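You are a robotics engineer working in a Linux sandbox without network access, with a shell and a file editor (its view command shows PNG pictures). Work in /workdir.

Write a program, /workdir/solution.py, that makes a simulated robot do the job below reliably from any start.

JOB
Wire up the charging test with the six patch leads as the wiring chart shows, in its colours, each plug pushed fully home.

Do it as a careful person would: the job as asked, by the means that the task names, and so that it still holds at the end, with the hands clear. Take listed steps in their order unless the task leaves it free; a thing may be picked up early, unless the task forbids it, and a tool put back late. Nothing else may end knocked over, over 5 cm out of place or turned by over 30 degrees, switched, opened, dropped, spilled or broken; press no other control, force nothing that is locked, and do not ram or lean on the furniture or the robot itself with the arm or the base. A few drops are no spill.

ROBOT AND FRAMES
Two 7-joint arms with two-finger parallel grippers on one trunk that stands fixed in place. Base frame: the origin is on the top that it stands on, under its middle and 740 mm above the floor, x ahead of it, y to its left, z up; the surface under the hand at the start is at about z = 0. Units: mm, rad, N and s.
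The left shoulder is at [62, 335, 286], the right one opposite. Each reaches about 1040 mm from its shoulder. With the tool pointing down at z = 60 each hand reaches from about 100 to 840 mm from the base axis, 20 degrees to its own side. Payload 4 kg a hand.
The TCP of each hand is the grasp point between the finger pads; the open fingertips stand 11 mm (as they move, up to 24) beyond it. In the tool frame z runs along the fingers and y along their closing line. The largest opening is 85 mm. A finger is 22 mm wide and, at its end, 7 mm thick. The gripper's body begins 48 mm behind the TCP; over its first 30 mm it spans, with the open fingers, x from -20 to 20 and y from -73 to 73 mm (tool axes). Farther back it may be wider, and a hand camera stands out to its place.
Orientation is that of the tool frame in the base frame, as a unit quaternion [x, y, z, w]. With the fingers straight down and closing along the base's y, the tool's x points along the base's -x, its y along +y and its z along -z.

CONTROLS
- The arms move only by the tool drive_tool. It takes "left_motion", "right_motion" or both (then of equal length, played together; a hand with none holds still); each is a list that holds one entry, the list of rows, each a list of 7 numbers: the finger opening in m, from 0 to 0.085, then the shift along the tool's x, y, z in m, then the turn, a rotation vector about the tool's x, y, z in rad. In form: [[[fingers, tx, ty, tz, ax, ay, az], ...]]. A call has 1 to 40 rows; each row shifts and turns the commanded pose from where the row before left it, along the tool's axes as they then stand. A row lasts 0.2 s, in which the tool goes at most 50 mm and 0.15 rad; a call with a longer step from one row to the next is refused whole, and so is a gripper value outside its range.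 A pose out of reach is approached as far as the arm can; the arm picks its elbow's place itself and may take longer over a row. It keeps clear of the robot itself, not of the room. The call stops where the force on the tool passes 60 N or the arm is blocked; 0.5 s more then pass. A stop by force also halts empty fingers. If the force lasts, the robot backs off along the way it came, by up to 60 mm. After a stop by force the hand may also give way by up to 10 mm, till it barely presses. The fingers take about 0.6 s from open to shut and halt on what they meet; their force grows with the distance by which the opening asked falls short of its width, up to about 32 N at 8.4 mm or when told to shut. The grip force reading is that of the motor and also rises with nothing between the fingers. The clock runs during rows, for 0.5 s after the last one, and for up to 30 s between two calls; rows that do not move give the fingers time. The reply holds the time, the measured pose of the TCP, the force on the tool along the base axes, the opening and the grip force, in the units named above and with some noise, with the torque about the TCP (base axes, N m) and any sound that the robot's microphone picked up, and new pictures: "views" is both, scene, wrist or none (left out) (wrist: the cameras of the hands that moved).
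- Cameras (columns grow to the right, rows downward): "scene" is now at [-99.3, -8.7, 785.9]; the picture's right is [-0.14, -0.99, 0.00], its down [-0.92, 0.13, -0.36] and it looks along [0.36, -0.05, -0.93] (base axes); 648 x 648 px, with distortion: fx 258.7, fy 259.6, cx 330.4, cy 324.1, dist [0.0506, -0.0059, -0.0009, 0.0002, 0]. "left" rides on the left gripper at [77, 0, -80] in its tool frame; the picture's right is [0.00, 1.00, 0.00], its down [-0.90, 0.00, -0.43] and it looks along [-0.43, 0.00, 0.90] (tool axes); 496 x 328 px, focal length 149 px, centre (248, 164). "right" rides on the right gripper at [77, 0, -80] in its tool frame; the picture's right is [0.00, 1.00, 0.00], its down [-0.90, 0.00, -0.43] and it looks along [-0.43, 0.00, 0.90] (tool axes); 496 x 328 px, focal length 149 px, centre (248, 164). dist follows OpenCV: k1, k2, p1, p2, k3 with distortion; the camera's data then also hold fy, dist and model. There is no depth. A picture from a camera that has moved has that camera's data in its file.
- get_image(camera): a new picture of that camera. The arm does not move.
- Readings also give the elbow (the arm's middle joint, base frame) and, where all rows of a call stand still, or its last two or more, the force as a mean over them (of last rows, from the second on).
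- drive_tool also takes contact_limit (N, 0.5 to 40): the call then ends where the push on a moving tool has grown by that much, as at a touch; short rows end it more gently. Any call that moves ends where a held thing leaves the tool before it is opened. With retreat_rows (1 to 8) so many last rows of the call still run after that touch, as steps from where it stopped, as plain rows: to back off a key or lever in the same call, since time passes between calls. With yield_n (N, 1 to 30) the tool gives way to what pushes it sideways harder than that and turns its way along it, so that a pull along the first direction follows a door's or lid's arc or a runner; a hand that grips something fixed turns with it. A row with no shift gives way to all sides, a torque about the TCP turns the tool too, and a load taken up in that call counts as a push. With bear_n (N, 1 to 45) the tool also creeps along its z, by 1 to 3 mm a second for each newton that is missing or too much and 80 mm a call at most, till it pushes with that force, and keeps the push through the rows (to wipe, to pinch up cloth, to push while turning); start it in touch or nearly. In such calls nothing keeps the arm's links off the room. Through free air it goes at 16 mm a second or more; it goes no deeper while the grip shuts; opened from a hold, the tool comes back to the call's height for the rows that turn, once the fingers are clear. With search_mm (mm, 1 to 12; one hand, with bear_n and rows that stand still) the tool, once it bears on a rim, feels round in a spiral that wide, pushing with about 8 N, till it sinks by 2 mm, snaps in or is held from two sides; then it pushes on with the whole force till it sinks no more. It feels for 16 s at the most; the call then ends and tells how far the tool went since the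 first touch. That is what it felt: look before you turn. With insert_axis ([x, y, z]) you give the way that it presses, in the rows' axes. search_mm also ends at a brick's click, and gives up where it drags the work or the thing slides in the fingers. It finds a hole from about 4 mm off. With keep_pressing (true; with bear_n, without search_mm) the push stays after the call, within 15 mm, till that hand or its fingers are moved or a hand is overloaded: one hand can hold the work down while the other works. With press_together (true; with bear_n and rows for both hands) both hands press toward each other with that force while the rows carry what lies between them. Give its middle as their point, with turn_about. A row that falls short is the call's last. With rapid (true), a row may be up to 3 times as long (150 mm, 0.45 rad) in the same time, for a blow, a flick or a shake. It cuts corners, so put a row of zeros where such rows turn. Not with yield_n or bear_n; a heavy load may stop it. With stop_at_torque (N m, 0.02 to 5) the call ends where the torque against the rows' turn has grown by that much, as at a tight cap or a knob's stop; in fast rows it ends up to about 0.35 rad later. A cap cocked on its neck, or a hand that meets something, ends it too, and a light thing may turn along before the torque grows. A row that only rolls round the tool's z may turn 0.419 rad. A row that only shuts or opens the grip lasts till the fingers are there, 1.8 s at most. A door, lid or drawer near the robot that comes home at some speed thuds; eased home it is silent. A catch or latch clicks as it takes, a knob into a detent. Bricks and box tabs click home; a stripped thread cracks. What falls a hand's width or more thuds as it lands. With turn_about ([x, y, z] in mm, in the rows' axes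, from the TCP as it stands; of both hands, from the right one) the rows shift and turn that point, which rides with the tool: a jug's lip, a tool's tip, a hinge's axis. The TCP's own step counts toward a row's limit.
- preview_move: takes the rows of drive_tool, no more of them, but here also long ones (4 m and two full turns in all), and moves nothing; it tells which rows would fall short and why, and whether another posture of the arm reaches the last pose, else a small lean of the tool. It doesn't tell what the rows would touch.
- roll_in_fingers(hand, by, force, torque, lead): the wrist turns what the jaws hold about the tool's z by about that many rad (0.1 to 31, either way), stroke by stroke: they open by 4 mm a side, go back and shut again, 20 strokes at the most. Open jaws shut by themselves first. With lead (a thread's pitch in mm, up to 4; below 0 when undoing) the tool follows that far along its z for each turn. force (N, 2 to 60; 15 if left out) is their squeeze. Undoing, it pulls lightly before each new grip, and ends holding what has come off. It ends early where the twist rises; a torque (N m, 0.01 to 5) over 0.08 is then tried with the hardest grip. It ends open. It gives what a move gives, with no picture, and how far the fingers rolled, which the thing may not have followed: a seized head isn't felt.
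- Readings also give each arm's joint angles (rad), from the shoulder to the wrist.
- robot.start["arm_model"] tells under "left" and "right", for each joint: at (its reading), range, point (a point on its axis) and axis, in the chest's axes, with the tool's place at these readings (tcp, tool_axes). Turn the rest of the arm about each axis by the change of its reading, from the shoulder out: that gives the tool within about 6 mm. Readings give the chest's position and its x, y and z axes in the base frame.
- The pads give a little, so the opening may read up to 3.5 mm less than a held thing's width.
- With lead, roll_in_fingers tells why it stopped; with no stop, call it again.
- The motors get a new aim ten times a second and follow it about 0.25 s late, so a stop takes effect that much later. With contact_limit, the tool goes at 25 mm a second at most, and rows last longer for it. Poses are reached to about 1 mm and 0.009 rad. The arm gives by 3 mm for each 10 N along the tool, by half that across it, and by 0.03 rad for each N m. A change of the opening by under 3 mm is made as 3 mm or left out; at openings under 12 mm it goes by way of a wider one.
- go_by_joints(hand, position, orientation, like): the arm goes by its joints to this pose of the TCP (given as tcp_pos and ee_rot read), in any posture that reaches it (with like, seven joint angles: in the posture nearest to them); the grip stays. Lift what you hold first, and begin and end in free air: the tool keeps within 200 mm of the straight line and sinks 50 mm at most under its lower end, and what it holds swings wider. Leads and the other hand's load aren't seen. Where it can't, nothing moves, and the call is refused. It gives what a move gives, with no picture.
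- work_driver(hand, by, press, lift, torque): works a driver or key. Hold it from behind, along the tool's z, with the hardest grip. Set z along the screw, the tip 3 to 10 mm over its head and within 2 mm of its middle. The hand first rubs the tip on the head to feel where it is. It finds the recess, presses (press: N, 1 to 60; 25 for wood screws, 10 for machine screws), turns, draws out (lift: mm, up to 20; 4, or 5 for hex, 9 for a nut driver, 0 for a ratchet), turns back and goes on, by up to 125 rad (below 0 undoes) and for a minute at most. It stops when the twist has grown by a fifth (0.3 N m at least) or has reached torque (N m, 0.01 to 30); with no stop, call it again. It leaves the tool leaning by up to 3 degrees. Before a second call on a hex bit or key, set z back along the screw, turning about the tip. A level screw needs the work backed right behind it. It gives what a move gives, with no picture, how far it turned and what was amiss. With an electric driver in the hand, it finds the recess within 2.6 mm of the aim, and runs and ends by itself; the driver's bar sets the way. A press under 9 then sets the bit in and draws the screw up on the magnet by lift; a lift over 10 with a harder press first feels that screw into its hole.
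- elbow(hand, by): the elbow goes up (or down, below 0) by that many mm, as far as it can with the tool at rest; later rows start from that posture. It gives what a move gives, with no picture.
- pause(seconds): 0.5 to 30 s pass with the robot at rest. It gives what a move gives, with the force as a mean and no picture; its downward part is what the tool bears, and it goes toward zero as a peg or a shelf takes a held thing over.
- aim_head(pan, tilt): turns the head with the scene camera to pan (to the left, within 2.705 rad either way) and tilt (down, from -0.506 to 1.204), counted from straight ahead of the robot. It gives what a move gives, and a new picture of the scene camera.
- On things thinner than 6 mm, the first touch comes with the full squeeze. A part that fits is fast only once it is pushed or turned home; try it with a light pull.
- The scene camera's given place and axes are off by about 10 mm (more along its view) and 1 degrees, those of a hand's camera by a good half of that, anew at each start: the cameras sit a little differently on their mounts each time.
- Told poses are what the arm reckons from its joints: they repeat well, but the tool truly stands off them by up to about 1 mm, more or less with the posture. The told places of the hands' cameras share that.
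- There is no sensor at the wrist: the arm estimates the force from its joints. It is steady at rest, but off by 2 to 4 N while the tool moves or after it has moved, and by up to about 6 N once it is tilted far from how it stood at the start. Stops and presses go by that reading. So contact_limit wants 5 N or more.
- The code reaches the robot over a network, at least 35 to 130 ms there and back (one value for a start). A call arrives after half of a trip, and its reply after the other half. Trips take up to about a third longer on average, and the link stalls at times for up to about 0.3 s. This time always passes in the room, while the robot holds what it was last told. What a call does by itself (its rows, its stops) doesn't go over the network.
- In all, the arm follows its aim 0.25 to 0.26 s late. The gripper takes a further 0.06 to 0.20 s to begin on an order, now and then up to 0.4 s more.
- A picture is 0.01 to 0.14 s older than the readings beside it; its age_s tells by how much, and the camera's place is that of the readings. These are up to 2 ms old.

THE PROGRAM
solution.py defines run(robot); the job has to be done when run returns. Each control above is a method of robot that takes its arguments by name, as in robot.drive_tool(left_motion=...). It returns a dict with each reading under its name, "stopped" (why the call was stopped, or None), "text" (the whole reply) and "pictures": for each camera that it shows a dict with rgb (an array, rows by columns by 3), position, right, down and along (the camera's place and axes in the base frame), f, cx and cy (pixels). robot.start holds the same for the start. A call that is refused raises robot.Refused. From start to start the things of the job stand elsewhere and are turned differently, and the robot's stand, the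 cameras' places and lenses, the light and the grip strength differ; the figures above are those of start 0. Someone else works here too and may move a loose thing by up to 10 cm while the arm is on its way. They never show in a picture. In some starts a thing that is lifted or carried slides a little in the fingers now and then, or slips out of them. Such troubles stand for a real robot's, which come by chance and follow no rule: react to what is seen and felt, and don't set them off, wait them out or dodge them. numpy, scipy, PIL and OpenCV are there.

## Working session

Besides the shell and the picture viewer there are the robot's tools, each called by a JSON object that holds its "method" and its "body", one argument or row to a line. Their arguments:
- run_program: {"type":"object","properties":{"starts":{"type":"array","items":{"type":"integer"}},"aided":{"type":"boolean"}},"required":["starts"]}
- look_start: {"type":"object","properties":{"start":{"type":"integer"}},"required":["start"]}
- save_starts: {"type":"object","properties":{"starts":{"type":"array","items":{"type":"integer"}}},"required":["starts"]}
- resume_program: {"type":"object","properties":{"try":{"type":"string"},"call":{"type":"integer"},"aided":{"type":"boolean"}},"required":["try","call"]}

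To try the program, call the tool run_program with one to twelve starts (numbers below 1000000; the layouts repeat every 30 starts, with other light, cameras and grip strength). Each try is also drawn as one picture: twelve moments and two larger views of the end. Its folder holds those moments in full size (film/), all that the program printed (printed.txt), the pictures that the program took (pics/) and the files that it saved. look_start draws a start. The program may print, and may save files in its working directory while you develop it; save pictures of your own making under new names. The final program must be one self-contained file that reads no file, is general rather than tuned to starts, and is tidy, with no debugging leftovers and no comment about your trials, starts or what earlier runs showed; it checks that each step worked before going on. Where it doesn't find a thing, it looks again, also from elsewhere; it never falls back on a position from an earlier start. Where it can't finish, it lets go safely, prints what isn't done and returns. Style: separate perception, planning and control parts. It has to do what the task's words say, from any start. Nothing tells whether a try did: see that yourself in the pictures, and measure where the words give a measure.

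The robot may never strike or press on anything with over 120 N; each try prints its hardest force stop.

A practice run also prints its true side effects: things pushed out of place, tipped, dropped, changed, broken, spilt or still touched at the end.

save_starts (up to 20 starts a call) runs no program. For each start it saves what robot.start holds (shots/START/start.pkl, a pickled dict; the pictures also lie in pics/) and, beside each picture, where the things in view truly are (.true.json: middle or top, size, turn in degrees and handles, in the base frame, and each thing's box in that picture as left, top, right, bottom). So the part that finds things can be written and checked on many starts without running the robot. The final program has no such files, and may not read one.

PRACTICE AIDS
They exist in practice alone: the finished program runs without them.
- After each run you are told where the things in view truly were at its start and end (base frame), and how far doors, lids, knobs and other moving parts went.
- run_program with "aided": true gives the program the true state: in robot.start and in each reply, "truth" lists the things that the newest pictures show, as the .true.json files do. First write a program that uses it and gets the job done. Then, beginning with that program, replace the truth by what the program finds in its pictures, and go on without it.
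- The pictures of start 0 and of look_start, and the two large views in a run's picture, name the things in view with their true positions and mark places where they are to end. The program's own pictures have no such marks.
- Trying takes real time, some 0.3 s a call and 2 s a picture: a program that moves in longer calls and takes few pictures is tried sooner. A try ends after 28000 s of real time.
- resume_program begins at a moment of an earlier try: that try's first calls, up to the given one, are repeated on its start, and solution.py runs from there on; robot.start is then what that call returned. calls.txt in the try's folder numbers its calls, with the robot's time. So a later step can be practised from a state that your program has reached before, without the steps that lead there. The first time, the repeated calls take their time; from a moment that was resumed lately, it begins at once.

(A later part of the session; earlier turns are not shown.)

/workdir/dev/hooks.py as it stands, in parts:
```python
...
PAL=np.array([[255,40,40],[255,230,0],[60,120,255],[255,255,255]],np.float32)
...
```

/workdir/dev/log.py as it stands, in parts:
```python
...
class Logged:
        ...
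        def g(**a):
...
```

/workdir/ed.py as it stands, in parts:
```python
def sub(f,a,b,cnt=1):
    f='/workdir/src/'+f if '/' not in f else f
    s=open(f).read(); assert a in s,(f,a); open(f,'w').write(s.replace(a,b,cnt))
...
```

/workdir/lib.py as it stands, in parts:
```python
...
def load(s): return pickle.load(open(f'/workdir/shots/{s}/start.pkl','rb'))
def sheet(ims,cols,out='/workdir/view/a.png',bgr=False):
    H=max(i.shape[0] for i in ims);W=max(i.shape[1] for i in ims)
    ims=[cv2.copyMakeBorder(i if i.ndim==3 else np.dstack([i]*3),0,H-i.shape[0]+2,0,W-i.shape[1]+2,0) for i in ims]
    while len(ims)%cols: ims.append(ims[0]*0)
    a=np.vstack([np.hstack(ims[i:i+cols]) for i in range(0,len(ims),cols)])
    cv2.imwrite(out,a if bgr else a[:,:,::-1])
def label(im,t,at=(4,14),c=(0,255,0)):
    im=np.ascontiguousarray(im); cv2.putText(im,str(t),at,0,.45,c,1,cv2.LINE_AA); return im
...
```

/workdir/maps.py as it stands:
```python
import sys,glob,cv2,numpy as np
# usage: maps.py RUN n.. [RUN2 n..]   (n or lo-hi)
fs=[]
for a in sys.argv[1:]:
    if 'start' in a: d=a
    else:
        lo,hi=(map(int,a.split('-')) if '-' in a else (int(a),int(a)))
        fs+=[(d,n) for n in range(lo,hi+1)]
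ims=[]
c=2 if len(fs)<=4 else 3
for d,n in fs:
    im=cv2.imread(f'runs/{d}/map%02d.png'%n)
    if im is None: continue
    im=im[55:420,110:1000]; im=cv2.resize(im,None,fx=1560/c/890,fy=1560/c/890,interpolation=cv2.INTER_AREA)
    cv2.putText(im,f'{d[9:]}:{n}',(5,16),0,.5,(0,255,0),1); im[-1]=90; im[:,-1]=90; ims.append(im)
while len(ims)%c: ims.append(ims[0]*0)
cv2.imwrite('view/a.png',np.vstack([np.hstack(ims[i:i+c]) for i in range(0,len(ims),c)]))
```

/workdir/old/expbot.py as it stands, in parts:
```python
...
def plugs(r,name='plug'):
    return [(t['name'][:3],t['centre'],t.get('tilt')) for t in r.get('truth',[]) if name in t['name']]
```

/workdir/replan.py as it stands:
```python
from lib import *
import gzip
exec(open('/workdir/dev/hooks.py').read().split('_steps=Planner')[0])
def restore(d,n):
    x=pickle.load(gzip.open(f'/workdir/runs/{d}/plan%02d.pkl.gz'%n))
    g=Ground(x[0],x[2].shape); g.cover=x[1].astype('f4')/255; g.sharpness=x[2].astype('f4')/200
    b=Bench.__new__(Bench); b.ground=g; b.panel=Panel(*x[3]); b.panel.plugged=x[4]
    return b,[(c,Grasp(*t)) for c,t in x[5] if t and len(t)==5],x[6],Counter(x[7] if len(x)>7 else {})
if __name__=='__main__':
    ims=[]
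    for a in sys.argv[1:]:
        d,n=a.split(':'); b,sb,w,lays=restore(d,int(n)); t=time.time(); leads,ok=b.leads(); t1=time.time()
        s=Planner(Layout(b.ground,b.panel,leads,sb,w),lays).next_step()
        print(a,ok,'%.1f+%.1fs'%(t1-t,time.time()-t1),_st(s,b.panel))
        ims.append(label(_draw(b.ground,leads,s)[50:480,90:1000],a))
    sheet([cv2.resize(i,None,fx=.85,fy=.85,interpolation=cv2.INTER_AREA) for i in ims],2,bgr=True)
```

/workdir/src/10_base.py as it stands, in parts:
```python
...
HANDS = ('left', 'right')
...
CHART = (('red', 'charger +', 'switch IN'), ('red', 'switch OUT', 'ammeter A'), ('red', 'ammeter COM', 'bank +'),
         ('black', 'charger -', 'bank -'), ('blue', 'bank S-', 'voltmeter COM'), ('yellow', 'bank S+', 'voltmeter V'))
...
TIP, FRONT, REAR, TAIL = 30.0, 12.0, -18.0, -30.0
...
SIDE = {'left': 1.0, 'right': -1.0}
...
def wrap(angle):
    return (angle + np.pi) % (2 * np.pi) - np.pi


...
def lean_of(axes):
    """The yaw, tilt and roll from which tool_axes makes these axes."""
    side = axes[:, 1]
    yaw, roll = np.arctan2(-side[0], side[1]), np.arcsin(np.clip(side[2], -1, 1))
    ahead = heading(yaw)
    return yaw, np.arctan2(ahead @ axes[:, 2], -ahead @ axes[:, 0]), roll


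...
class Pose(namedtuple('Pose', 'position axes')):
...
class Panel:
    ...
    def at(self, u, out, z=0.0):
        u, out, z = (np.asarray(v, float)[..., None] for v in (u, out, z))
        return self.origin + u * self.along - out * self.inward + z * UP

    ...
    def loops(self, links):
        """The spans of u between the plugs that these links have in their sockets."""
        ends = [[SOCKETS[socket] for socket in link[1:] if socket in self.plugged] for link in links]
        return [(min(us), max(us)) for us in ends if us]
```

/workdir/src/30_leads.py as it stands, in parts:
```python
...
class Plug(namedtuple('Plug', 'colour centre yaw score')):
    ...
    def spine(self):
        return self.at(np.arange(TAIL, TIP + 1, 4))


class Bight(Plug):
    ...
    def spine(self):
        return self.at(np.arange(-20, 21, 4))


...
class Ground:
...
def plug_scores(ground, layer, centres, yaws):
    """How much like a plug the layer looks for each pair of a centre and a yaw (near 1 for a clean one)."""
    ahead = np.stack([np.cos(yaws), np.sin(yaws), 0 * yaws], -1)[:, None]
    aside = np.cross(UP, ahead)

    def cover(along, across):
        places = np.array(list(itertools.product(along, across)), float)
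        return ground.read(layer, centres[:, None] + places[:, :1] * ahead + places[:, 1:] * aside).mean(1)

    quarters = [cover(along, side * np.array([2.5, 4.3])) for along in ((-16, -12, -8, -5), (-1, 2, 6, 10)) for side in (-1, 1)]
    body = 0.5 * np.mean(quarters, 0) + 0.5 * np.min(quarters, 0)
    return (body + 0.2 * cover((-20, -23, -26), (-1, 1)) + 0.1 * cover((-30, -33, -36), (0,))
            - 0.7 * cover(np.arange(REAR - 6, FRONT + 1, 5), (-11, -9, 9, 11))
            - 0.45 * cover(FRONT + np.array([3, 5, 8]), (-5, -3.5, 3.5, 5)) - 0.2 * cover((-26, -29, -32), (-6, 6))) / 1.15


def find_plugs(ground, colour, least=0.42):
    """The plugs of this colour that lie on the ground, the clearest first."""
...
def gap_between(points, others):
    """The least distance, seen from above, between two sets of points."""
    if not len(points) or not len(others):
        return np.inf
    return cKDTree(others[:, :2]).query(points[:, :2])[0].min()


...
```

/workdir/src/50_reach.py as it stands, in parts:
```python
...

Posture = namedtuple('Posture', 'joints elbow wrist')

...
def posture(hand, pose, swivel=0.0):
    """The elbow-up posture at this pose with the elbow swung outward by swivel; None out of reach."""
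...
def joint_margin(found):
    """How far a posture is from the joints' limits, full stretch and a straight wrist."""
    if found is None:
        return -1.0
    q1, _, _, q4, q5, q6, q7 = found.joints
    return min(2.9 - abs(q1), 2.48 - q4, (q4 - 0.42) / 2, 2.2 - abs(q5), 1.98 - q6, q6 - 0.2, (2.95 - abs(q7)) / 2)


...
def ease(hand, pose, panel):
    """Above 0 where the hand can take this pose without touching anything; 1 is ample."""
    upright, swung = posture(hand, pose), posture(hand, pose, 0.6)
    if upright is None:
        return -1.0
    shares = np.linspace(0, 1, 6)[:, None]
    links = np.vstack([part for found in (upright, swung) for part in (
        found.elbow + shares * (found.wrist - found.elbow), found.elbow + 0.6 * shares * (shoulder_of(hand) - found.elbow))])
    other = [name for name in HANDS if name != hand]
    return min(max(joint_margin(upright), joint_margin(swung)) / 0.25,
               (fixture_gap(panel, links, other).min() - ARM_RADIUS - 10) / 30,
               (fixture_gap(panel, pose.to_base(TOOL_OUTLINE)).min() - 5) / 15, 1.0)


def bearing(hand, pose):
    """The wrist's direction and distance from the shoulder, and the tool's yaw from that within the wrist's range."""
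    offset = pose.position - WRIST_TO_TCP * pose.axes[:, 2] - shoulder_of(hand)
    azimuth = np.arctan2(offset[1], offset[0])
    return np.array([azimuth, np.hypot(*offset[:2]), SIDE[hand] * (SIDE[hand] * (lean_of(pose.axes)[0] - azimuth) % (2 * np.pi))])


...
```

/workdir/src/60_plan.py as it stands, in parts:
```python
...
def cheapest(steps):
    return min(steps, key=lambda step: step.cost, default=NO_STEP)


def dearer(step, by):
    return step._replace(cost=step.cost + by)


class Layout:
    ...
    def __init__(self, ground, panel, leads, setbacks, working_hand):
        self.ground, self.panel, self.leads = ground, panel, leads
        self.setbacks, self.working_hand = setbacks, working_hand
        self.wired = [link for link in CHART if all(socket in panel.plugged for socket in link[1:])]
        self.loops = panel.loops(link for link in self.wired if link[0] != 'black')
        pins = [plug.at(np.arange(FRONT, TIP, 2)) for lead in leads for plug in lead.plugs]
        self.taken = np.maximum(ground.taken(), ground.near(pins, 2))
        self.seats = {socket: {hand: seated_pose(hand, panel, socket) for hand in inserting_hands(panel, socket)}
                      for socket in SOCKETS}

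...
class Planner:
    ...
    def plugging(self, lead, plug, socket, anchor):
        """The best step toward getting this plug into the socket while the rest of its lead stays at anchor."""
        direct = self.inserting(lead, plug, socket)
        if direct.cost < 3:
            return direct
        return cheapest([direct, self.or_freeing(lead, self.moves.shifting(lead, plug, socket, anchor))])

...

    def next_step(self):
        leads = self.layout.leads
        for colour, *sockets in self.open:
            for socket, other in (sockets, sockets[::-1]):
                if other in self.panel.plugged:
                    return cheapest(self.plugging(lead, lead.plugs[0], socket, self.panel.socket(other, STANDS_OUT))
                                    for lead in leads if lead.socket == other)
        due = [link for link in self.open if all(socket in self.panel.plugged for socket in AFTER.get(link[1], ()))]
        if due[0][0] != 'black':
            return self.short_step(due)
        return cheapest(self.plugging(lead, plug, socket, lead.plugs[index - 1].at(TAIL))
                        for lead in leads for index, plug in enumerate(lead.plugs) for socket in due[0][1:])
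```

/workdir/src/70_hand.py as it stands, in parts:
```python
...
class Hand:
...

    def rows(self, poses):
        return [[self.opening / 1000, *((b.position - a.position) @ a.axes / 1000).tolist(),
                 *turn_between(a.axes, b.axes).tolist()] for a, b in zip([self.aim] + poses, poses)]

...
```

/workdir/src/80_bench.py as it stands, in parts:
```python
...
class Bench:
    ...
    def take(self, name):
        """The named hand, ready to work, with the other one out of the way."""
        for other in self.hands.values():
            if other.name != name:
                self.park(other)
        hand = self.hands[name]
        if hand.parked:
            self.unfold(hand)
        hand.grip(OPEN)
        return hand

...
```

```bash
cd /workdir && cat lib.py && cat > swiv.py <<'E'
from lib import *
import pickle,sys
def swivel(hand,r):
    pose=Pose(np.array(r[f'{hand}_tcp_pos']),Rotation.from_quat(r[f'{hand}_ee_rot']).as_matrix())
    e=np.array(r[f'{hand}_elbow'])
    best=min(((np.linalg.norm(p.elbow-e),s) for s in np.arange(-2,2,.05) for p in [posture(hand,pose,s)] if p is not None),default=(0,9))
    return best[1],pose
if __name__=='__main__':
    d,lo,hi=sys.argv[1],int(sys.argv[2]),int(sys.argv[3])
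    L=pickle.load(open(f'runs/{d}/log.pkl','rb'))
    for n,k,a,h,r in L['log']:
        if lo<=n<=hi and k in('drive_tool','go_by_joints'):
            hand=h[0] if h else a['hand']
            s,p=swivel(hand,r)
            print(n,k[:5],hand,p.position.round(),np.degrees(lean_of(p.axes)).round(),'sw %.2f'%s,np.round(r[f'{hand}_joint angles'],2),r['stopped'])
E
python swiv.py 023_start9 280 365; python swiv.py 023_start7 365 392
```

```text
import glob,pickle,json,sys,time,os
for _f in sorted(glob.glob('/workdir/src/[0-9]*.py')): exec(compile(open(_f).read(),_f,'exec'))
np.set_printoptions(precision=2,suppress=True,linewidth=170)
def load(s): return pickle.load(open(f'/workdir/shots/{s}/start.pkl','rb'))
def sheet(ims,cols,out='/workdir/view/a.png',bgr=False):
    H=max(i.shape[0] for i in ims);W=max(i.shape[1] for i in ims)
    ims=[cv2.copyMakeBorder(i if i.ndim==3 else np.dstack([i]*3),0,H-i.shape[0]+2,0,W-i.shape[1]+2,0) for i in ims]
    while len(ims)%cols: ims.append(ims[0]*0)
    a=np.vstack([np.hstack(ims[i:i+cols]) for i in range(0,len(ims),cols)])
    cv2.imwrite(out,a if bgr else a[:,:,::-1])
def label(im,t,at=(4,14),c=(0,255,0)):
    im=np.ascontiguousarray(im); cv2.putText(im,str(t),at,0,.45,c,1,cv2.LINE_AA); return im
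PAL=np.array([[255,40,40],[255,230,0],[60,120,255],[255,255,255]],np.float32)
def draw_ground(g,leads=(),singles=(),crop=None):
    im=np.clip(g.cover@PAL+(g.sharpness>0)[...,None]*np.array([30,30,30])+(g.sharpness>.45)[...,None]*15,0,255).astype('u1')
    px=lambda p:np.round((np.asarray(p)-g.corner)[...,1::-1]).astype(np.int32)
    for l in leads:
        if l.cord is not None: cv2.polylines(im,[px(l.cord[::3])+[0,5]],False,(0,200,0),1)
    for p,c in [(p,(0,255,0)) for l in leads for p in l.plugs]+[(p,(255,0,255)) for p in singles]:
        cv2.polylines(im,[px(p.at([REAR,FRONT,TIP,FRONT,REAR],[8,8,0,-8,-8]))],True,c,1)
    im=np.ascontiguousarray(im[::-1,::-1])
    for p in [p for l in leads for p in l.plugs]+list(singles):
        q=np.array(im.shape[1::-1])-px(p.centre)
        cv2.putText(im,'%d'%(p.score*100),(int(q[0])-8,int(q[1])-9),0,.35,(0,255,255))
    return im
280 drive left [ 369. -269.   63.] [ 6. 20. -3.] sw 0.30 [ 1.1   1.03 -0.33  1.09  0.74  1.04  1.39] stopped in row 39 (left hand): the arm was blocked; the commanded pose is now the measured one
281 drive left [ 369. -268.   63.] [ 6. 20. -3.] sw 0.30 [ 1.11  1.03 -0.3   1.09  0.71  1.02  1.4 ] None
282 drive left [ 353. -268.  105.] [ 6. 20. -3.] sw 0.30 [ 1.13  0.96 -0.32  1.09  0.69  1.09  1.41] None
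283 drive left [ 353. -268.  105.] [ 6. 20. -3.] sw 0.30 [ 1.13  0.96 -0.32  1.09  0.69  1.09  1.41] None
285 drive left [ 333. -263.  181.] [ 6. 15.  0.] sw 0.35 [ 1.11  0.92 -0.39  0.9   0.58  1.37  1.57] None
287 drive left [352.  -3. 183.] [ 6. 15.  0.] sw 0.20 [ 0.68  0.42 -0.45  1.85  0.56  0.89  1.6 ] None
289 drive left [182. -54.  90.] [80.  0.  0.] sw 0.15 [ 1.09  0.55 -0.24  1.96  0.2   0.66  0.29] None
291 drive left [ 170. -128.   69.] [77. -0. -0.] sw 0.20 [ 1.18  0.7  -0.24  1.74  0.22  0.74  0.26] None
292 drive left [ 170. -128.   40.] [78. -0. -0.] sw 0.15 [ 1.19  0.74 -0.22  1.76  0.24  0.66  0.24] None
293 drive left [ 171. -128.   24.] [78. -0. -0.] sw 0.15 [ 1.19  0.78 -0.21  1.77  0.25  0.62  0.24] stopped in row 12 (left hand): the force on the tool changed by as much as was asked; the commanded pose now lies on the row's line, as far along as the tool got
294 drive left [ 171. -128.   25.] [77. -0. -0.] sw 0.15 [ 1.19  0.78 -0.21  1.77  0.26  0.62  0.24] None
295 drive left [ 170. -129.  340.] [77. -0. -0.] sw 0.20 [ 1.12  0.41 -0.34  1.26  0.13  1.49  0.35] None
297 drive left [251. -99. 339.] [-59.  -0.   0.] sw 0.50 [ 0.67  0.5  -0.83  1.25  0.37  1.54  2.73] None
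298 drive left [252. -98.  79.] [-60.  -0.   0.] sw 0.45 [ 0.74  0.77 -0.66  1.72  0.6   0.86  2.52] None
299 drive left [252. -98.  39.] [-60.  -0.   0.] sw 0.45 [ 0.78  0.83 -0.59  1.75  0.64  0.77  2.49] None
300 drive left [251. -98.  25.] [-60.  -0.   0.] sw 0.45 [ 0.79  0.85 -0.57  1.76  0.66  0.74  2.48] stopped in row 12 (left hand): the force on the tool changed by as much as was asked; the commanded pose now lies on the row's line, as far along as the tool got
301 drive left [251. -98.  26.] [-60.  -0.   0.] sw 0.45 [ 0.79  0.85 -0.57  1.76  0.66  0.74  2.48] None
302 drive left [252. -98.  26.] [-60.  -0.   0.] sw 0.45 [ 0.79  0.85 -0.57  1.76  0.66  0.74  2.48] None
303 drive left [252. -98.  71.] [-60.  -0.   0.] sw 0.45 [ 0.75  0.78 -0.64  1.73  0.6   0.84  2.52] None
305 drive left [275. -79. 183.] [-60.  15.  -0.] sw 0.35 [ 0.52  0.46 -0.78  1.91  0.56  0.7   2.59] None
307 drive left [260. -24. 182.] [-126.    3.    0.] sw -0.15 [ 1.38  0.38  0.48  1.87 -0.27  0.94 -1.71] None
308 drive left [257. -11. 159.] [-60.   0.   0.] sw -0.35 [ 1.61  0.46  0.77  1.93 -0.39  0.92 -2.74] None
342 drive left [ 291. -158.   89.] [-56.  -0.  -0.] sw -0.45 [ 1.49  0.84  0.66  1.48 -0.56  1.03 -2.86] None
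344 drive left [246. -92.  71.] [-58.  22.  -0.] sw -0.25 [ 1.57  0.58  0.51  2.19 -1.4   0.2  -1.96] None
345 drive left [246. -91.  42.] [-58.  22.  -0.] sw -0.30 [ 1.57  0.67  0.52  2.21 -1.83  0.24 -1.56] None
346 drive left [247. -92.  27.] [-58.  22.  -0.] sw -0.35 [ 1.61  0.73  0.57  2.21 -1.94  0.31 -1.47] stopped in row 12 (left hand): the force on the tool changed by as much as was asked; the commanded pose now lies on the row's line, as far along as the tool got
347 drive left [247. -92.  27.] [-58.  22.  -0.] sw -0.35 [ 1.61  0.73  0.57  2.21 -1.94  0.31 -1.47] None
348 drive left [245. -92. 340.] [-58.  22.  -0.] sw -0.55 [ 2.4   0.38  1.63  1.75 -0.52  1.06 -2.79] None
355 drive left [248. -92.  44.] [-58.  22.  -0.] sw -0.45 [ 1.71  0.72  0.73  2.21 -1.73  0.39 -1.68] None
356 drive left [248. -92.  42.] [-58.  22.  -0.] sw -0.45 [ 1.71  0.73  0.73  2.21 -1.74  0.39 -1.68] None
357 drive left [248. -92.  27.] [-58.  22.  -0.] sw -0.50 [ 1.71  0.78  0.74  2.22 -1.85  0.43 -1.58] stopped in row 12 (left hand): the force on the tool changed by as much as was asked; the commanded pose now lies on the row's line, as far along as the tool got
358 drive left [248. -92.  28.] [-58.  22.  -0.] sw -0.50 [ 1.71  0.78  0.74  2.22 -1.84  0.42 -1.59] None
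359 drive left [248. -92.  28.] [-58.  22.  -0.] sw -0.50 [ 1.71  0.78  0.74  2.22 -1.84  0.42 -1.59] None
360 drive left [248. -92.  73.] [-58.  22.  -0.] sw -0.40 [ 1.72  0.63  0.73  2.19 -1.47  0.35 -1.92] None
361 drive left [248. -92. 214.] [-58.  22.  -0.] sw -0.50 [ 2.13  0.44  1.27  2.03 -0.73  0.69 -2.59] None
363 drive left [ 254. -109.  182.] [-58.  15.   0.] sw -0.60 [ 1.95  0.58  1.14  1.89 -0.75  0.84 -2.6 ] None
365 drive left [230.  -9. 160.] [-58.   0.   0.] sw -0.55 [ 1.91  0.56  1.16  1.98 -0.61  1.   -2.58] None
365 drive left [ 379. -383.   70.] [ -0.  22. -14.] sw 0.40 [ 1.13  1.18 -0.42  0.79  0.83  0.99  1.46] None
366 drive left [ 394. -384.   71.] [  1.  19. -12.] sw 0.50 [ 1.11  1.24 -0.46  0.61  0.77  1.11  1.61] stopped in row 23 (left hand): the force on the tool changed by as much as was asked; the commanded pose now lies on the row's line, as far along as the tool got
367 drive left [ 394. -384.   72.] [  1.  19. -12.] sw 0.50 [ 1.11  1.24 -0.47  0.6   0.76  1.12  1.62] None
368 drive left [ 379. -376.  113.] [  1.  18. -12.] sw 0.50 [ 1.11  1.16 -0.47  0.67  0.75  1.15  1.6 ] None
369 drive left [ 380. -376.  113.] [  1.  18. -12.] sw 0.50 [ 1.11  1.16 -0.47  0.67  0.75  1.15  1.6 ] None
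371 drive left [ 314. -270.  143.] [ 91. -15.  -0.] sw 0.40 [ 0.88  0.84 -0.47  1.24  0.32  0.89  0.22] None
373 drive left [ 325. -121.  160.] [91. -0. -0.] sw 0.30 [ 0.77  0.68 -0.45  1.45  0.32  1.08  0.28] None
375 drive left [390. 297.  90.] [-4.  0. -0.] sw 0.50 [-0.53  0.6  -0.87  2.17  0.72  0.7   2.38] None
377 drive left [334. 299.  90.] [-67. -10.   0.] sw -0.40 [ 0.92  0.51  0.89  2.29 -0.4   0.64 -1.72] None
378 drive left [322. 300.  71.] [ -7. -12.   0.] sw -0.60 [ 0.86  0.7   1.08  2.25 -0.73  0.89 -2.28] None
379 drive left [322. 300.  42.] [ -7. -12.   0.] sw -0.60 [ 0.8   0.77  0.99  2.27 -0.83  0.82 -2.21] None
380 drive left [322. 300.  26.] [ -7. -12.   0.] sw -0.60 [ 0.77  0.8   0.94  2.28 -0.88  0.79 -2.17] stopped in row 12 (left hand): the force on the tool changed by as much as was asked; the commanded pose now lies on the row's line, as far along as the tool got
381 drive left [322. 300.  26.] [ -7. -12.   0.] sw -0.60 [ 0.77  0.8   0.95  2.28 -0.88  0.79 -2.17] None
382 drive left [322. 301. 340.] [ -7. -12.   0.] sw -0.50 [ 1.45  0.32  1.74  1.76 -0.22  1.63 -2.69] None
384 drive left [316. -34. 340.] [ 66. -12.  -0.] sw 0.80 [ 3.05 -0.6   1.63  1.52  0.48  1.4   0.59] None
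385 drive left [317. -34. 341.] [ 65. -12.  -0.] sw 0.85 [ 3.06 -0.62  1.63  1.51  0.49  1.41  0.61] None
386 drive left [318. -34. 341.] [ 65. -12.  -0.] sw 0.80 [ 3.06 -0.6   1.65  1.5   0.48  1.4   0.62] None
387 drive left [319. -38. 341.] [ 69. -13.  -0.] sw 0.80 [ 3.06 -0.6   1.64  1.51  0.49  1.39  0.55] None
388 drive left [319. -38. 341.] [ 69. -13.  -0.] sw 0.80 [ 3.06 -0.6   1.64  1.51  0.49  1.39  0.55] None
389 drive left [319. -39. 315.] [ 69. -13.  -0.] sw 0.80 [ 3.06 -0.62  1.66  1.58  0.51  1.32  0.53] None
390 drive left [319. -39. 315.] [ 69. -13.  -0.] sw 0.80 [ 3.06 -0.62  1.66  1.58  0.51  1.32  0.53] None
391 drive left [319. -37. 376.] [ 69. -13.  -0.] sw 0.85 [ 3.06 -0.6   1.58  1.42  0.5   1.49  0.54] None
```

```bash
cd /workdir && for d in runs/023_start* runs/020_start* runs/019_start*; do echo "$(basename $d): $(grep PLAN $d/notes.txt | grep black | awk '{printf "%s:%s %s %s>%s%s | ", $4,substr($7,1,1),$9,substr($10,1,1),$12,($7=="Insert"?$13:"")}' | sed 's/black//g' | cut -c1-420)"; done
```

```text
023_start1: 1:L (125,101,110) r>(125,251,110) | 10:L ~(221,127,73) l>~(343,273,73) | 17:I (218,261,96) l>bank- | 18:L (246,241,112) l>(0,75,0) | 19:L (9,76,66) r>(-20,95,0) | 20:I (-23,93,62) r>charger- | 
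023_start10: 10:L ~(350,142,118) l>~(151,257,118) | 17:I (-26,345,122) r>charger- | 18:I (26,352,122) l>bank- | 
023_start11: 14:I (240,239,90) l>bank- | 15:L (237,283,88) l>(40,185,55) | 16:I (42,186,62) r>charger- | 
023_start12: 5:L ~(459,162,-71) l>~(363,277,-71) | 14:L (174,275,72) r>(392,95,-0) | 15:I (264,275,74) l>bank- | 16:L ~(397,111,-133) l>~(397,226,-133) | 17:L (362,63,58) l>(40,185,55) | 18:L ~(402,94,-130) l>~(337,273,-130) | 19:L ~(418,151,-158) l>~(418,301,-158) | 20:L ~(406,72,-146) l>~(259,248,-146) | 21:L (478,163,-166) l>(-0,95,-0) | 22:L ~(385,81,-0) l>~(385,231,-0) | 23:L ~(398,143,149) l>~(324,231,149) | 24:I (471,204,1
023_start17: 11:L ~(227,124,-64) l>~(279,265,-64) | 13:L ~(322,104,131) l>~(322,254,131) | 19:I (148,292,88) l>bank- | 20:I (211,296,-96) r>charger- | 21:I (135,290,88) l>bank- | 22:L (209,292,-100) r>(392,95,-0) | 23:L (181,290,-90) r>(392,95,-0) | 24:I (169,288,86) l>bank- | 25:L (84,293,98) l>(392,95,-0) | 26:I (287,194,88) l>bank- | 27:L (407,83,26) r>(0,120,25) | 28:I (467,166,-130) r>charger- | 29:L ~(413,97,-157) l>~(414,2
023_start4: 5:L ~(407,139,117) l>~(356,279,117) | 16:L (184,253,62) l>(392,95,0) | 17:I (390,89,-8) l>bank- | 18:L (244,269,72) l>(-0,95,0) | 19:I (-1,96,60) r>charger- | 
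023_start5: 5:L ~(419,150,108) l>~(379,258,108) | 14:I (159,212,84) l>bank- | 15:L (198,242,86) r>(-0,120,0) | 16:I (4,117,74) r>charger- | 
023_start7: 9:L ~(515,208,-81) l>~(386,283,-81) | 17:L ~(267,336,-26) l>~(364,221,-26) | 18:I (262,272,130) l>bank- | 19:L (318,311,152) l>(-20,95,55) | 20:I (-19,92,80) r>charger- | 
023_start8: 14:L (282,287,54) l>(392,95,0) | 15:I (392,93,0) l>bank- | 16:L (222,316,76) l>(-40,150,25) | 17:I (-42,152,68) r>charger- | 
023_start9: 6:L ~(440,110,118) r>~(317,256,118) | 28:I (102,309,100) r>charger- | 29:I (78,232,74) r>bank- | 
020_start12: 7:L ~(468,158,110) l>~(372,273,110) | 8:L ~(506,152,-88) l>~(307,267,-88) | 
020_start17: 12:L ~(250,111,-59) r>~(198,252,-59) | 18:L (39,225,66) r>(-20,95,55) | 19:L (37,223,68) r>(392,95,-0) | 20:I (35,216,50) r>charger- | 21:L (89,271,-134) r>(-0,75,-0) | 22:I (36,216,56) r>charger- | 23:I (59,235,-134) r>charger- | 24:I (36,216,56) r>charger- | 25:L (64,244,-154) r>(392,120,-0) | 26:I (36,215,58) r>charger- | 27:L (36,217,54) r>(392,95,-0) | 28:L (52,224,-120) r>(392,95,-0) | 29:L (64,247,54) r>(392,1
020_start2: 15:I (216,237,88) l>bank- | 16:L (211,280,88) r>(0,150,0) | 17:I (-2,150,54) r>charger- | 
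020_start26: 2:L (162,90,90) l>(162,240,90) | 14:L ~(253,132,23) r>~(157,247,23) | 21:I (432,337,-150) l>bank- | 22:L (138,102,42) r>(-0,120,-0) | 23:I (-0,126,44) r>charger- | 
020_start27: 8:L ~(378,264,-71) l>~(265,284,-71) | 9:L ~(344,279,85) l>~(231,259,85) | 18:I (170,208,-68) r>charger- | 19:I (47,312,100) l>bank- | 20:L (158,209,82) r>(-0,120,-0) | 21:I (1,125,52) r>charger- | 
020_start29: 17:I (143,201,98) l>bank- | 18:L (150,243,96) l>(-20,95,55) | 19:I (-19,97,64) r>charger- | 
020_start4: 5:L ~(422,132,119) l>~(371,273,119) | 15:L (185,247,72) l>(392,95,0) | 16:I (184,248,74) l>bank- | 17:I (186,248,74) l>bank- | 18:L (195,278,80) r>(292,185,55) | 19:L (194,279,80) r>(60,185,55) | 20:I (183,248,78) l>bank- | 21:L (206,282,88) r>(0,150,0) | 22:I (-0,150,54) r>charger- | 
020_start6: 5:L ~(479,136,94) l>~(427,277,94) | 14:I (164,220,66) l>bank- | 15:L (160,270,80) r>(0,150,25) | 16:I (-2,150,62) r>charger- | 
019_start0: 13:I (244,248,56) l>bank- | 14:L (216,285,64) r>(0,150,0) | 15:I (-2,148,54) r>charger- | 
019_start3: 15:L (203,176,56) l>(392,75,0) | 16:I (392,70,0) l>bank- | 17:L (157,201,68) r>(-0,95,0) | 18:I (1,94,62) r>charger- | 
```

```bash
cd /workdir && python maps.py 023_start1 17 023_start10 17-18 023_start11 14 023_start12 14 023_start17 11-14 19 023_start4 16 023_start5 14 023_start7 17 023_start8 14 023_start9 28
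```

```text
(no output)
```

View /workdir/view/a.png

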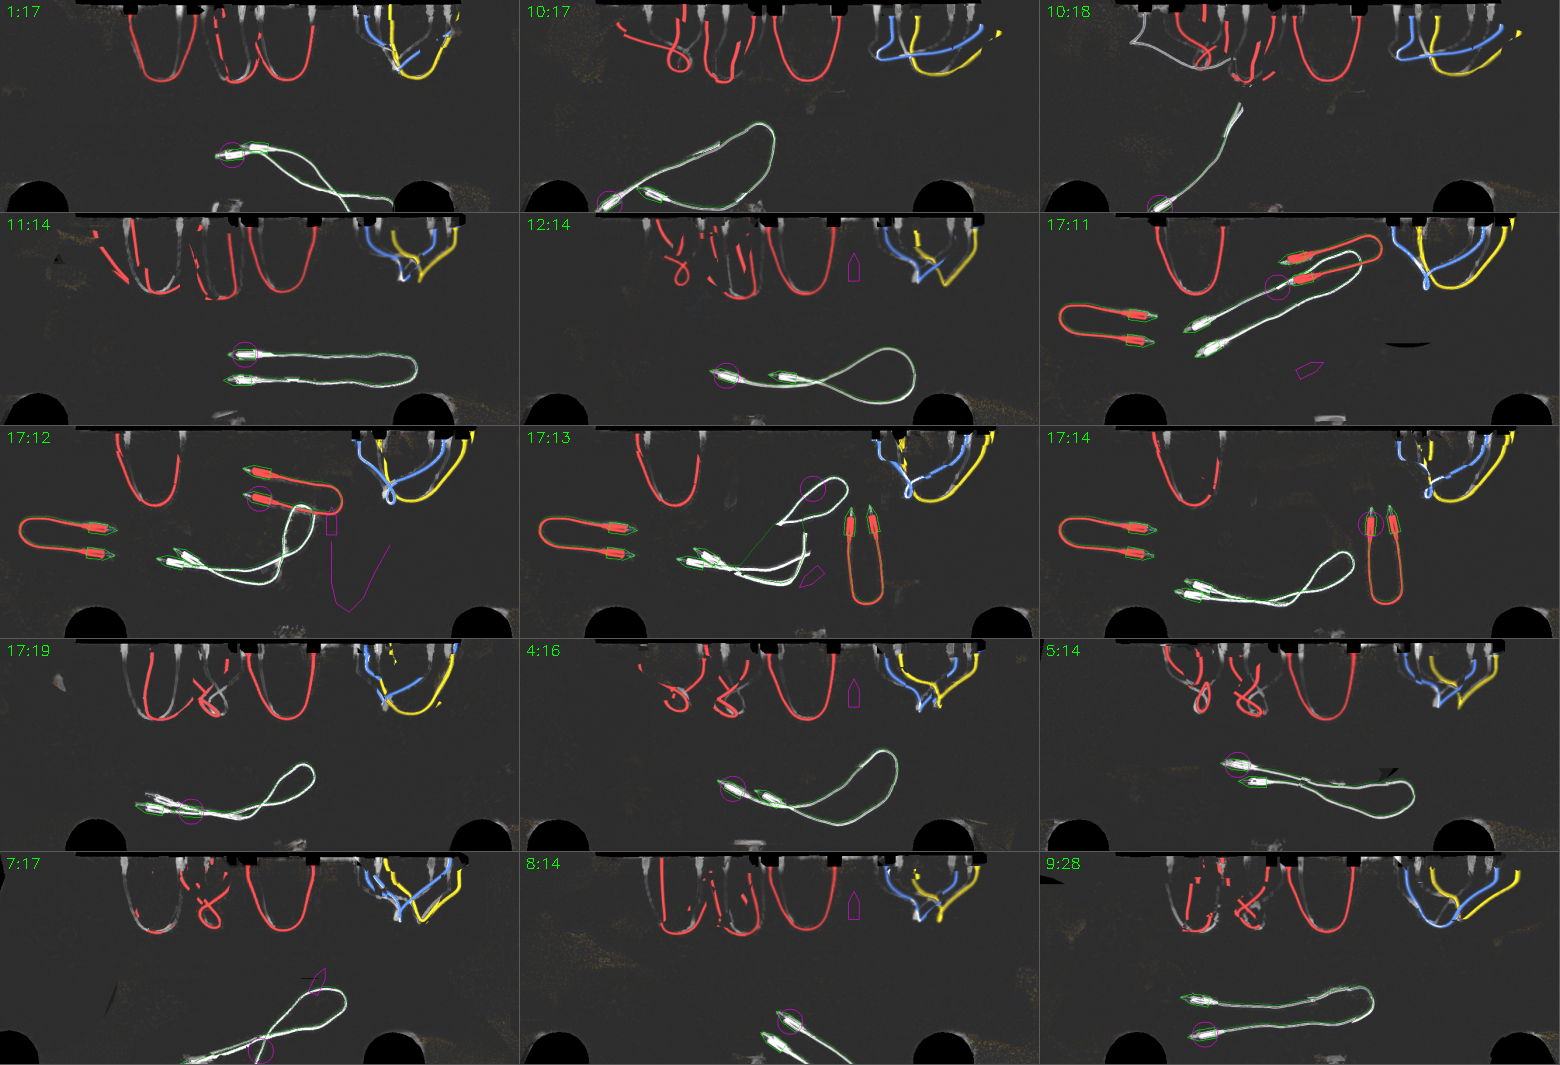

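```bash
cd /workdir && cat > zoomb.py <<'E'
from replan import *
ims=[]
for a in sys.argv[1:]:
    d,n=a.split(':'); b,sb,w,lays=restore(d,int(n)); g=b.ground
    leads,ok=b.leads(); leads=[l for l in leads if l.colour=='black']
    ps=find_plugs(g,'black')
    pts=np.vstack([l.spine() for l in leads]); c=(pts.min(0)+pts.max(0))/2
    Z=1.6; H,W=190,470
    r0,c0=int(c[0]-g.corner[0]-H/2),int(c[1]-g.corner[1]-W/2)
    im=np.clip(g.cover@PAL+(g.sharpness>0)[...,None]*30,0,255).astype('u1')
    im=cv2.warpAffine(im,np.float32([[-Z,0,Z*(W+c0)],[0,-Z,Z*(H+r0)]]),(int(W*Z),int(H*Z)))
    px=lambda p:np.round(np.stack([Z*(W+c0-(np.asarray(p)-g.corner)[...,1]),Z*(H+r0-(np.asarray(p)-g.corner)[...,0])],-1)).astype(np.int32)
    for p in ps:
        ch=any(np.allclose(p.centre,q.centre) for l in leads for q in l.plugs)
        cv2.polylines(im,[px(p.at([REAR,FRONT,TIP,FRONT,REAR],[7,7,0,-7,-7]))],True,(0,255,0) if ch else (255,0,255),1)
        cv2.putText(im,'%d'%(p.score*100),tuple((px(p.centre)+[-8,-24 if ch else 34]).tolist()),0,.4,(0,255,255))
    for l in leads: cv2.polylines(im,[px(l.cord)],False,(0,160,0),1)
    ims.append(label(im,a))
sheet(ims,2)
E
python zoomb.py 023_start17:19 023_start17:22 023_start17:25 020_start17:18 020_start17:25 020_start4:15 023_start7:17 023_start1:17
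```

```text
(no output)
```

View /workdir/view/a.png

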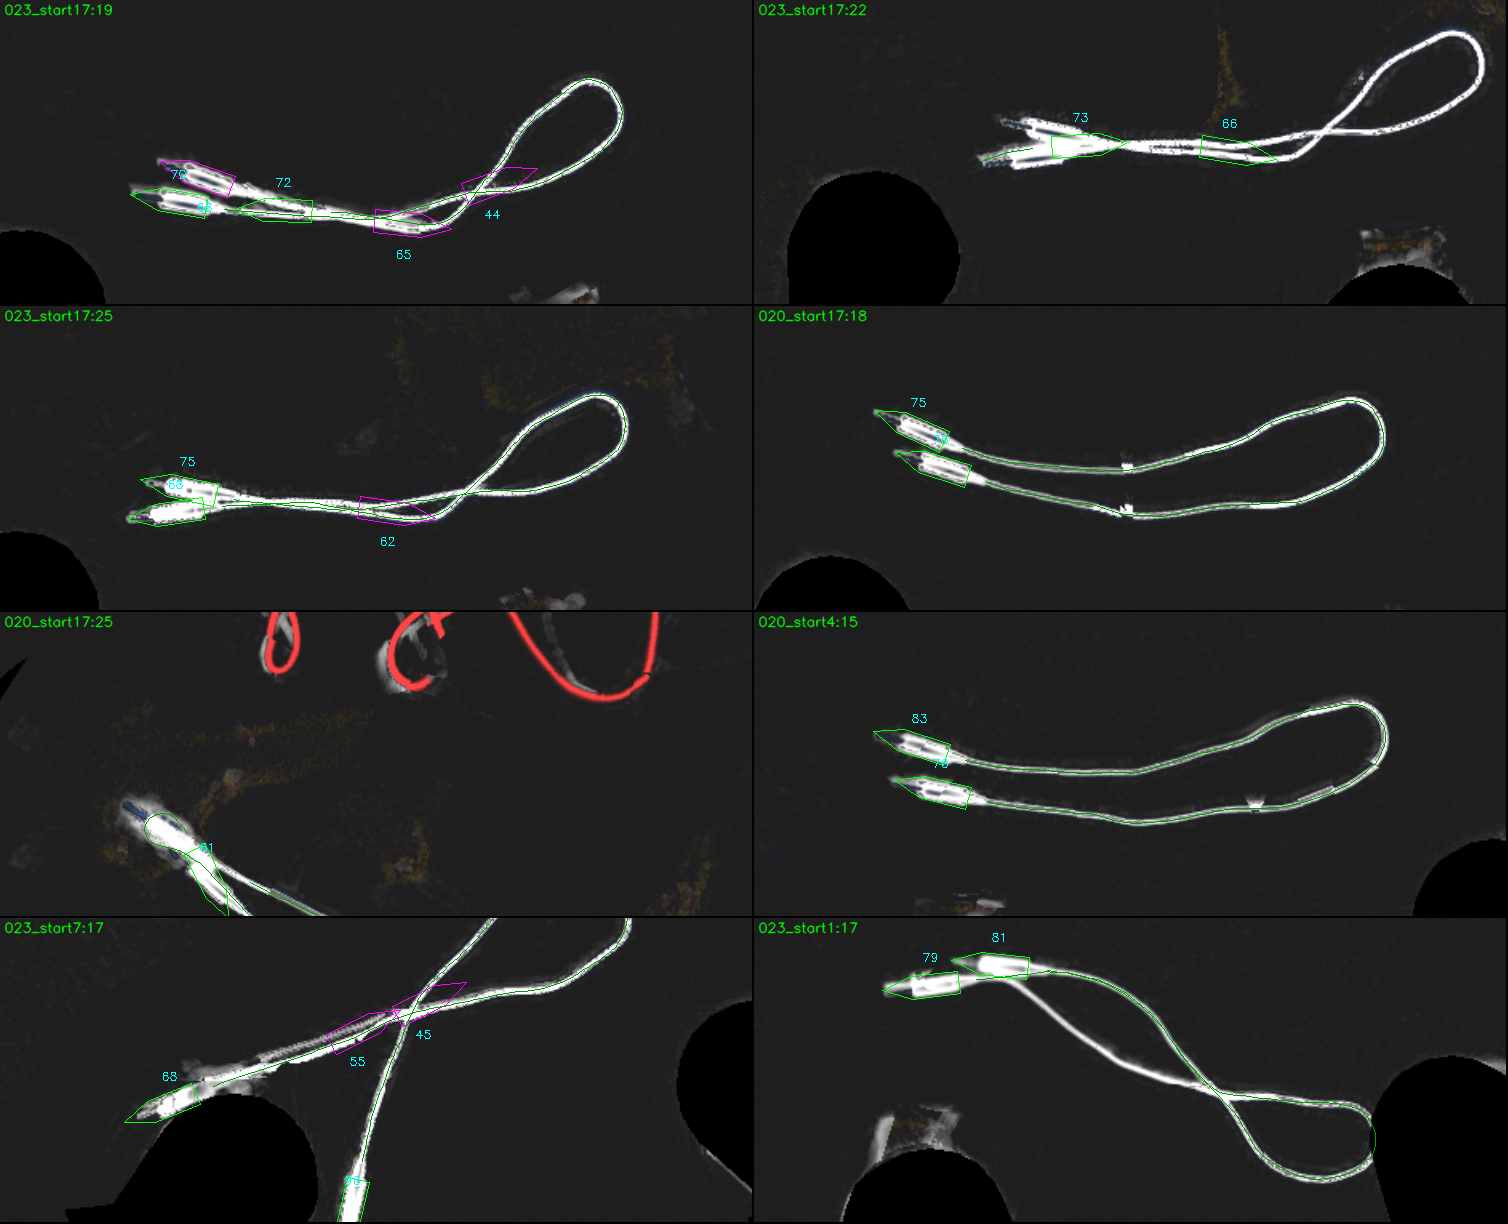

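```bash
cd /workdir && cat ed.py && python - <<'E'
import pickle,glob,numpy as np
for d in sorted(glob.glob('runs/023_start*')):
    L=pickle.load(open(d+'/log.pkl','rb'))
    out=[]
    for hand in('left','right'):
        q=np.array([r[f'{hand}_joint angles'] for n,k,a,h,r in L['log'] if k=='drive_tool' and h==[hand] and n>6])
        out.append('%s q2min %.2f q3 %s q7 %s'%(hand,q[:,1].min(),np.percentile(q[:,2],[0,50,90,98,100]).round(2),np.percentile(q[:,6],[0,2,100]).round(2)))
    print(d[9:],*out)
E
```

```text
def sub(f,a,b,cnt=1):
    f='/workdir/src/'+f if '/' not in f else f
    s=open(f).read(); assert a in s,(f,a); open(f,'w').write(s.replace(a,b,cnt))
def between(f,a,b,new):
    f='/workdir/src/'+f if '/' not in f else f
    s=open(f).read(); i=s.index(a); j=s.index(b,i+1) if b else len(s); open(f,'w').write(s[:i]+new+s[j:])
start1 left q2min -0.02 q3 [-1.48 -0.3  -0.17  0.09  0.26] q7 [-2.02 -0.39  2.68] right q2min -0.17 q3 [-0.77 -0.08  0.54  0.8   1.73] q7 [-3.07 -1.99  2.98]
start10 left q2min 0.07 q3 [-1.48 -0.22  0.01  0.23  0.41] q7 [-1.58 -0.95  2.85] right q2min 0.04 q3 [-0.9  -0.21  0.12  0.21  0.28] q7 [-1.59 -0.93  2.36]
start11 left q2min 0.07 q3 [-1.49 -0.26  0.04  0.41  0.53] q7 [-2.2  -2.04  2.67] right q2min 0.03 q3 [-0.76 -0.24  0.03  0.52  0.65] q7 [-1.95 -1.82  2.36]
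start12 left q2min -1.25 q3 [-2.68 -0.43 -0.03  0.31  0.45] q7 [-1.98 -1.95  3.06] right q2min -0.04 q3 [-1.1  -0.3   0.21  0.52  0.58] q7 [-2.94 -2.43  2.51]
start17 left q2min -0.75 q3 [-1.65 -0.34  0.23  0.46  1.06] q7 [-2.95 -1.85  3.03] right q2min -0.13 q3 [-1.33 -0.32  0.27  0.81  1.78] q7 [-2.69 -2.4   2.95]
start4 left q2min 0.11 q3 [-1.18 -0.34 -0.02  0.48  0.62] q7 [-2.07 -0.91  2.73] right q2min 0.02 q3 [-0.66 -0.3  -0.02  0.19  0.49] q7 [-2.   -1.04  2.63]
start5 left q2min -0.10 q3 [-1.18 -0.42 -0.18  0.19  0.55] q7 [-2.31 -2.3   2.46] right q2min -0.07 q3 [-0.73 -0.26  0.07  0.18  0.33] q7 [-2.49 -2.32  2.15]
start7 left q2min -1.34 q3 [-1.07 -0.04  0.86  1.64  1.74] q7 [-2.69 -1.76  2.42] right q2min 0.07 q3 [-0.86 -0.44 -0.19  0.18  0.39] q7 [-2.26 -2.16  3.05]
start8 left q2min -0.03 q3 [-1.19 -0.18  0.06  0.2   0.55] q7 [-2.02 -1.66  2.64] right q2min 0.02 q3 [-0.79 -0.41  0.07  0.19  0.36] q7 [-2.02 -1.55  2.28]
start9 left q2min -0.11 q3 [-1.06 -0.18  1.14  1.52  2.04] q7 [-3.08 -2.93  2.73] right q2min 0.10 q3 [-1.03 -0.41  0.05  0.51  0.87] q7 [-1.84 -1.68  2.31]
```

```bash
cd /workdir && python - <<'E'
from ed import *
# wrist twist range
sub('50_reach.py',"Posture = namedtuple(","TWIST_RANGE = (-0.2, 5.4)  # of the tool's yaw, counted outward from the arm's own direction\n\nPosture = namedtuple(")
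sub('50_reach.py',"""    other = [name for name in HANDS if name != hand]
    return min(max(joint_margin(upright), joint_margin(swung)) / 0.25,
""","""    other, twist = [name for name in HANDS if name != hand], SIDE[hand] * bearing(hand, pose)[2]
    return min(max(joint_margin(upright), joint_margin(swung)) / 0.25, (twist - TWIST_RANGE[0]) / 0.25, (TWIST_RANGE[1] - twist) / 0.4,
""")
sub('50_reach.py',"""    azimuth = np.arctan2(offset[1], offset[0])
    return np.array([azimuth, np.hypot(*offset[:2]), SIDE[hand] * (SIDE[hand] * (lean_of(pose.axes)[0] - azimuth) % (2 * np.pi))])
""","""    azimuth, middle = np.arctan2(offset[1], offset[0]), SIDE[hand] * sum(TWIST_RANGE) / 2
    return np.array([azimuth, np.hypot(*offset[:2]), middle + wrap(lean_of(pose.axes)[0] - azimuth - middle)])
""")
# posture reset
sub('70_hand.py',"""    def rows(self, poses):""","""    def contorted(self):
        \"\"\"Whether the arm has wandered from the elbow-up posture: its shoulder tipped back, or its elbow far inward.\"\"\"
        joints = self.reply[f'{self.name}_joint angles']
        return joints[1] < -0.3 or joints[2] > 0.9

    def rows(self, poses):""")
sub('80_bench.py',"            if other.name != name:\n","            if other.name != name or other.contorted():\n")
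# cord beyond the tip
sub('30_leads.py',"""    return (body + 0.2 * cover((-20, -23, -26), (-1, 1))""","""    runs_on = np.max([cover(TIP + np.array([3, 9, 15]), (across,)) for across in (-6, -3, 0, 3, 6)], 0)
    return (body - 0.25 * runs_on + 0.2 * cover((-20, -23, -26), (-1, 1))""")
# black lead
sub('60_plan.py',"panel.loops(link for link in self.wired if link[0] != 'black')","panel.loops(link for link in CHART if link in self.wired or link[0] == 'black')")
sub('60_plan.py',"""        return cheapest(self.plugging(lead, plug, socket, lead.plugs[index - 1].at(TAIL))
                        for lead in leads for index, plug in enumerate(lead.plugs) for socket in due[0][1:])""","""        return self.long_step(due[0])""")
sub('60_plan.py',"""    def next_step(self):""","""    def long_step(self, link):
        \"\"\"The best step toward the first plug of the long lead; its cord isn't to come to lie on the other plug.\"\"\"
        options = []
        for lead, socket in itertools.product(self.layout.leads, link[1:]):
            for plug, other in zip(lead.plugs, lead.plugs[::-1]):
                gap = gap_between(other.spine(), self.panel.socket(socket, np.arange(0, 180, 10))) if other is not plug else np.inf
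                options.append(dearer(self.plugging(lead, plug, socket, other.at(TAIL)), max(100 - gap, 0) / 6))
        return cheapest(options)

    def next_step(self):""")
E
python zoomb.py 023_start17:19 023_start17:22 023_start17:25 020_start17:25 023_start7:17 023_start1:17; cp view/a.png view/b.png; python replan.py 023_start17:19 023_start17:22 023_start17:26 023_start12:15 023_start12:16 023_start12:18 023_start1:17 023_start9:10
```

```text
023_start17:19 True 0.4+3.2s Lay 7.0 black(81,287,80) left/0/36/35 -> black(392,95,-0) s0
023_start17:22 True 0.3+0.9s Lay 6.5 black(84,297,100) left/0/36/35 -> black(392,95,-0) s0
023_start17:26 True 0.4+0.4s Insert 1.5 black(390,88,-6) right/0/22/0 -> charger - s0
023_start12:15 True 0.1+0.2s Insert 2.6 black(385,88,-2) left/0/22/0 -> bank - s0
023_start12:16 True 0.1+0.9s Lay 20.5 black(362,70,40) right/0/12/-35 -> black(-0,95,-0) s0
023_start12:18 False 0.1+0.5s Lay 29.9 black~(424,109,-123) left/1/0/0 -> black~(359,287,-123) s0
023_start1:17 True 0.2+0.6s Insert 2.4 black(218,261,96) left/0/22/0 -> bank - s0
023_start9:10 True 0.4+0.5s Lay 5.8 blue(436,248,80) left/0/0/0 -> blue(416,165,-60) s-1
```

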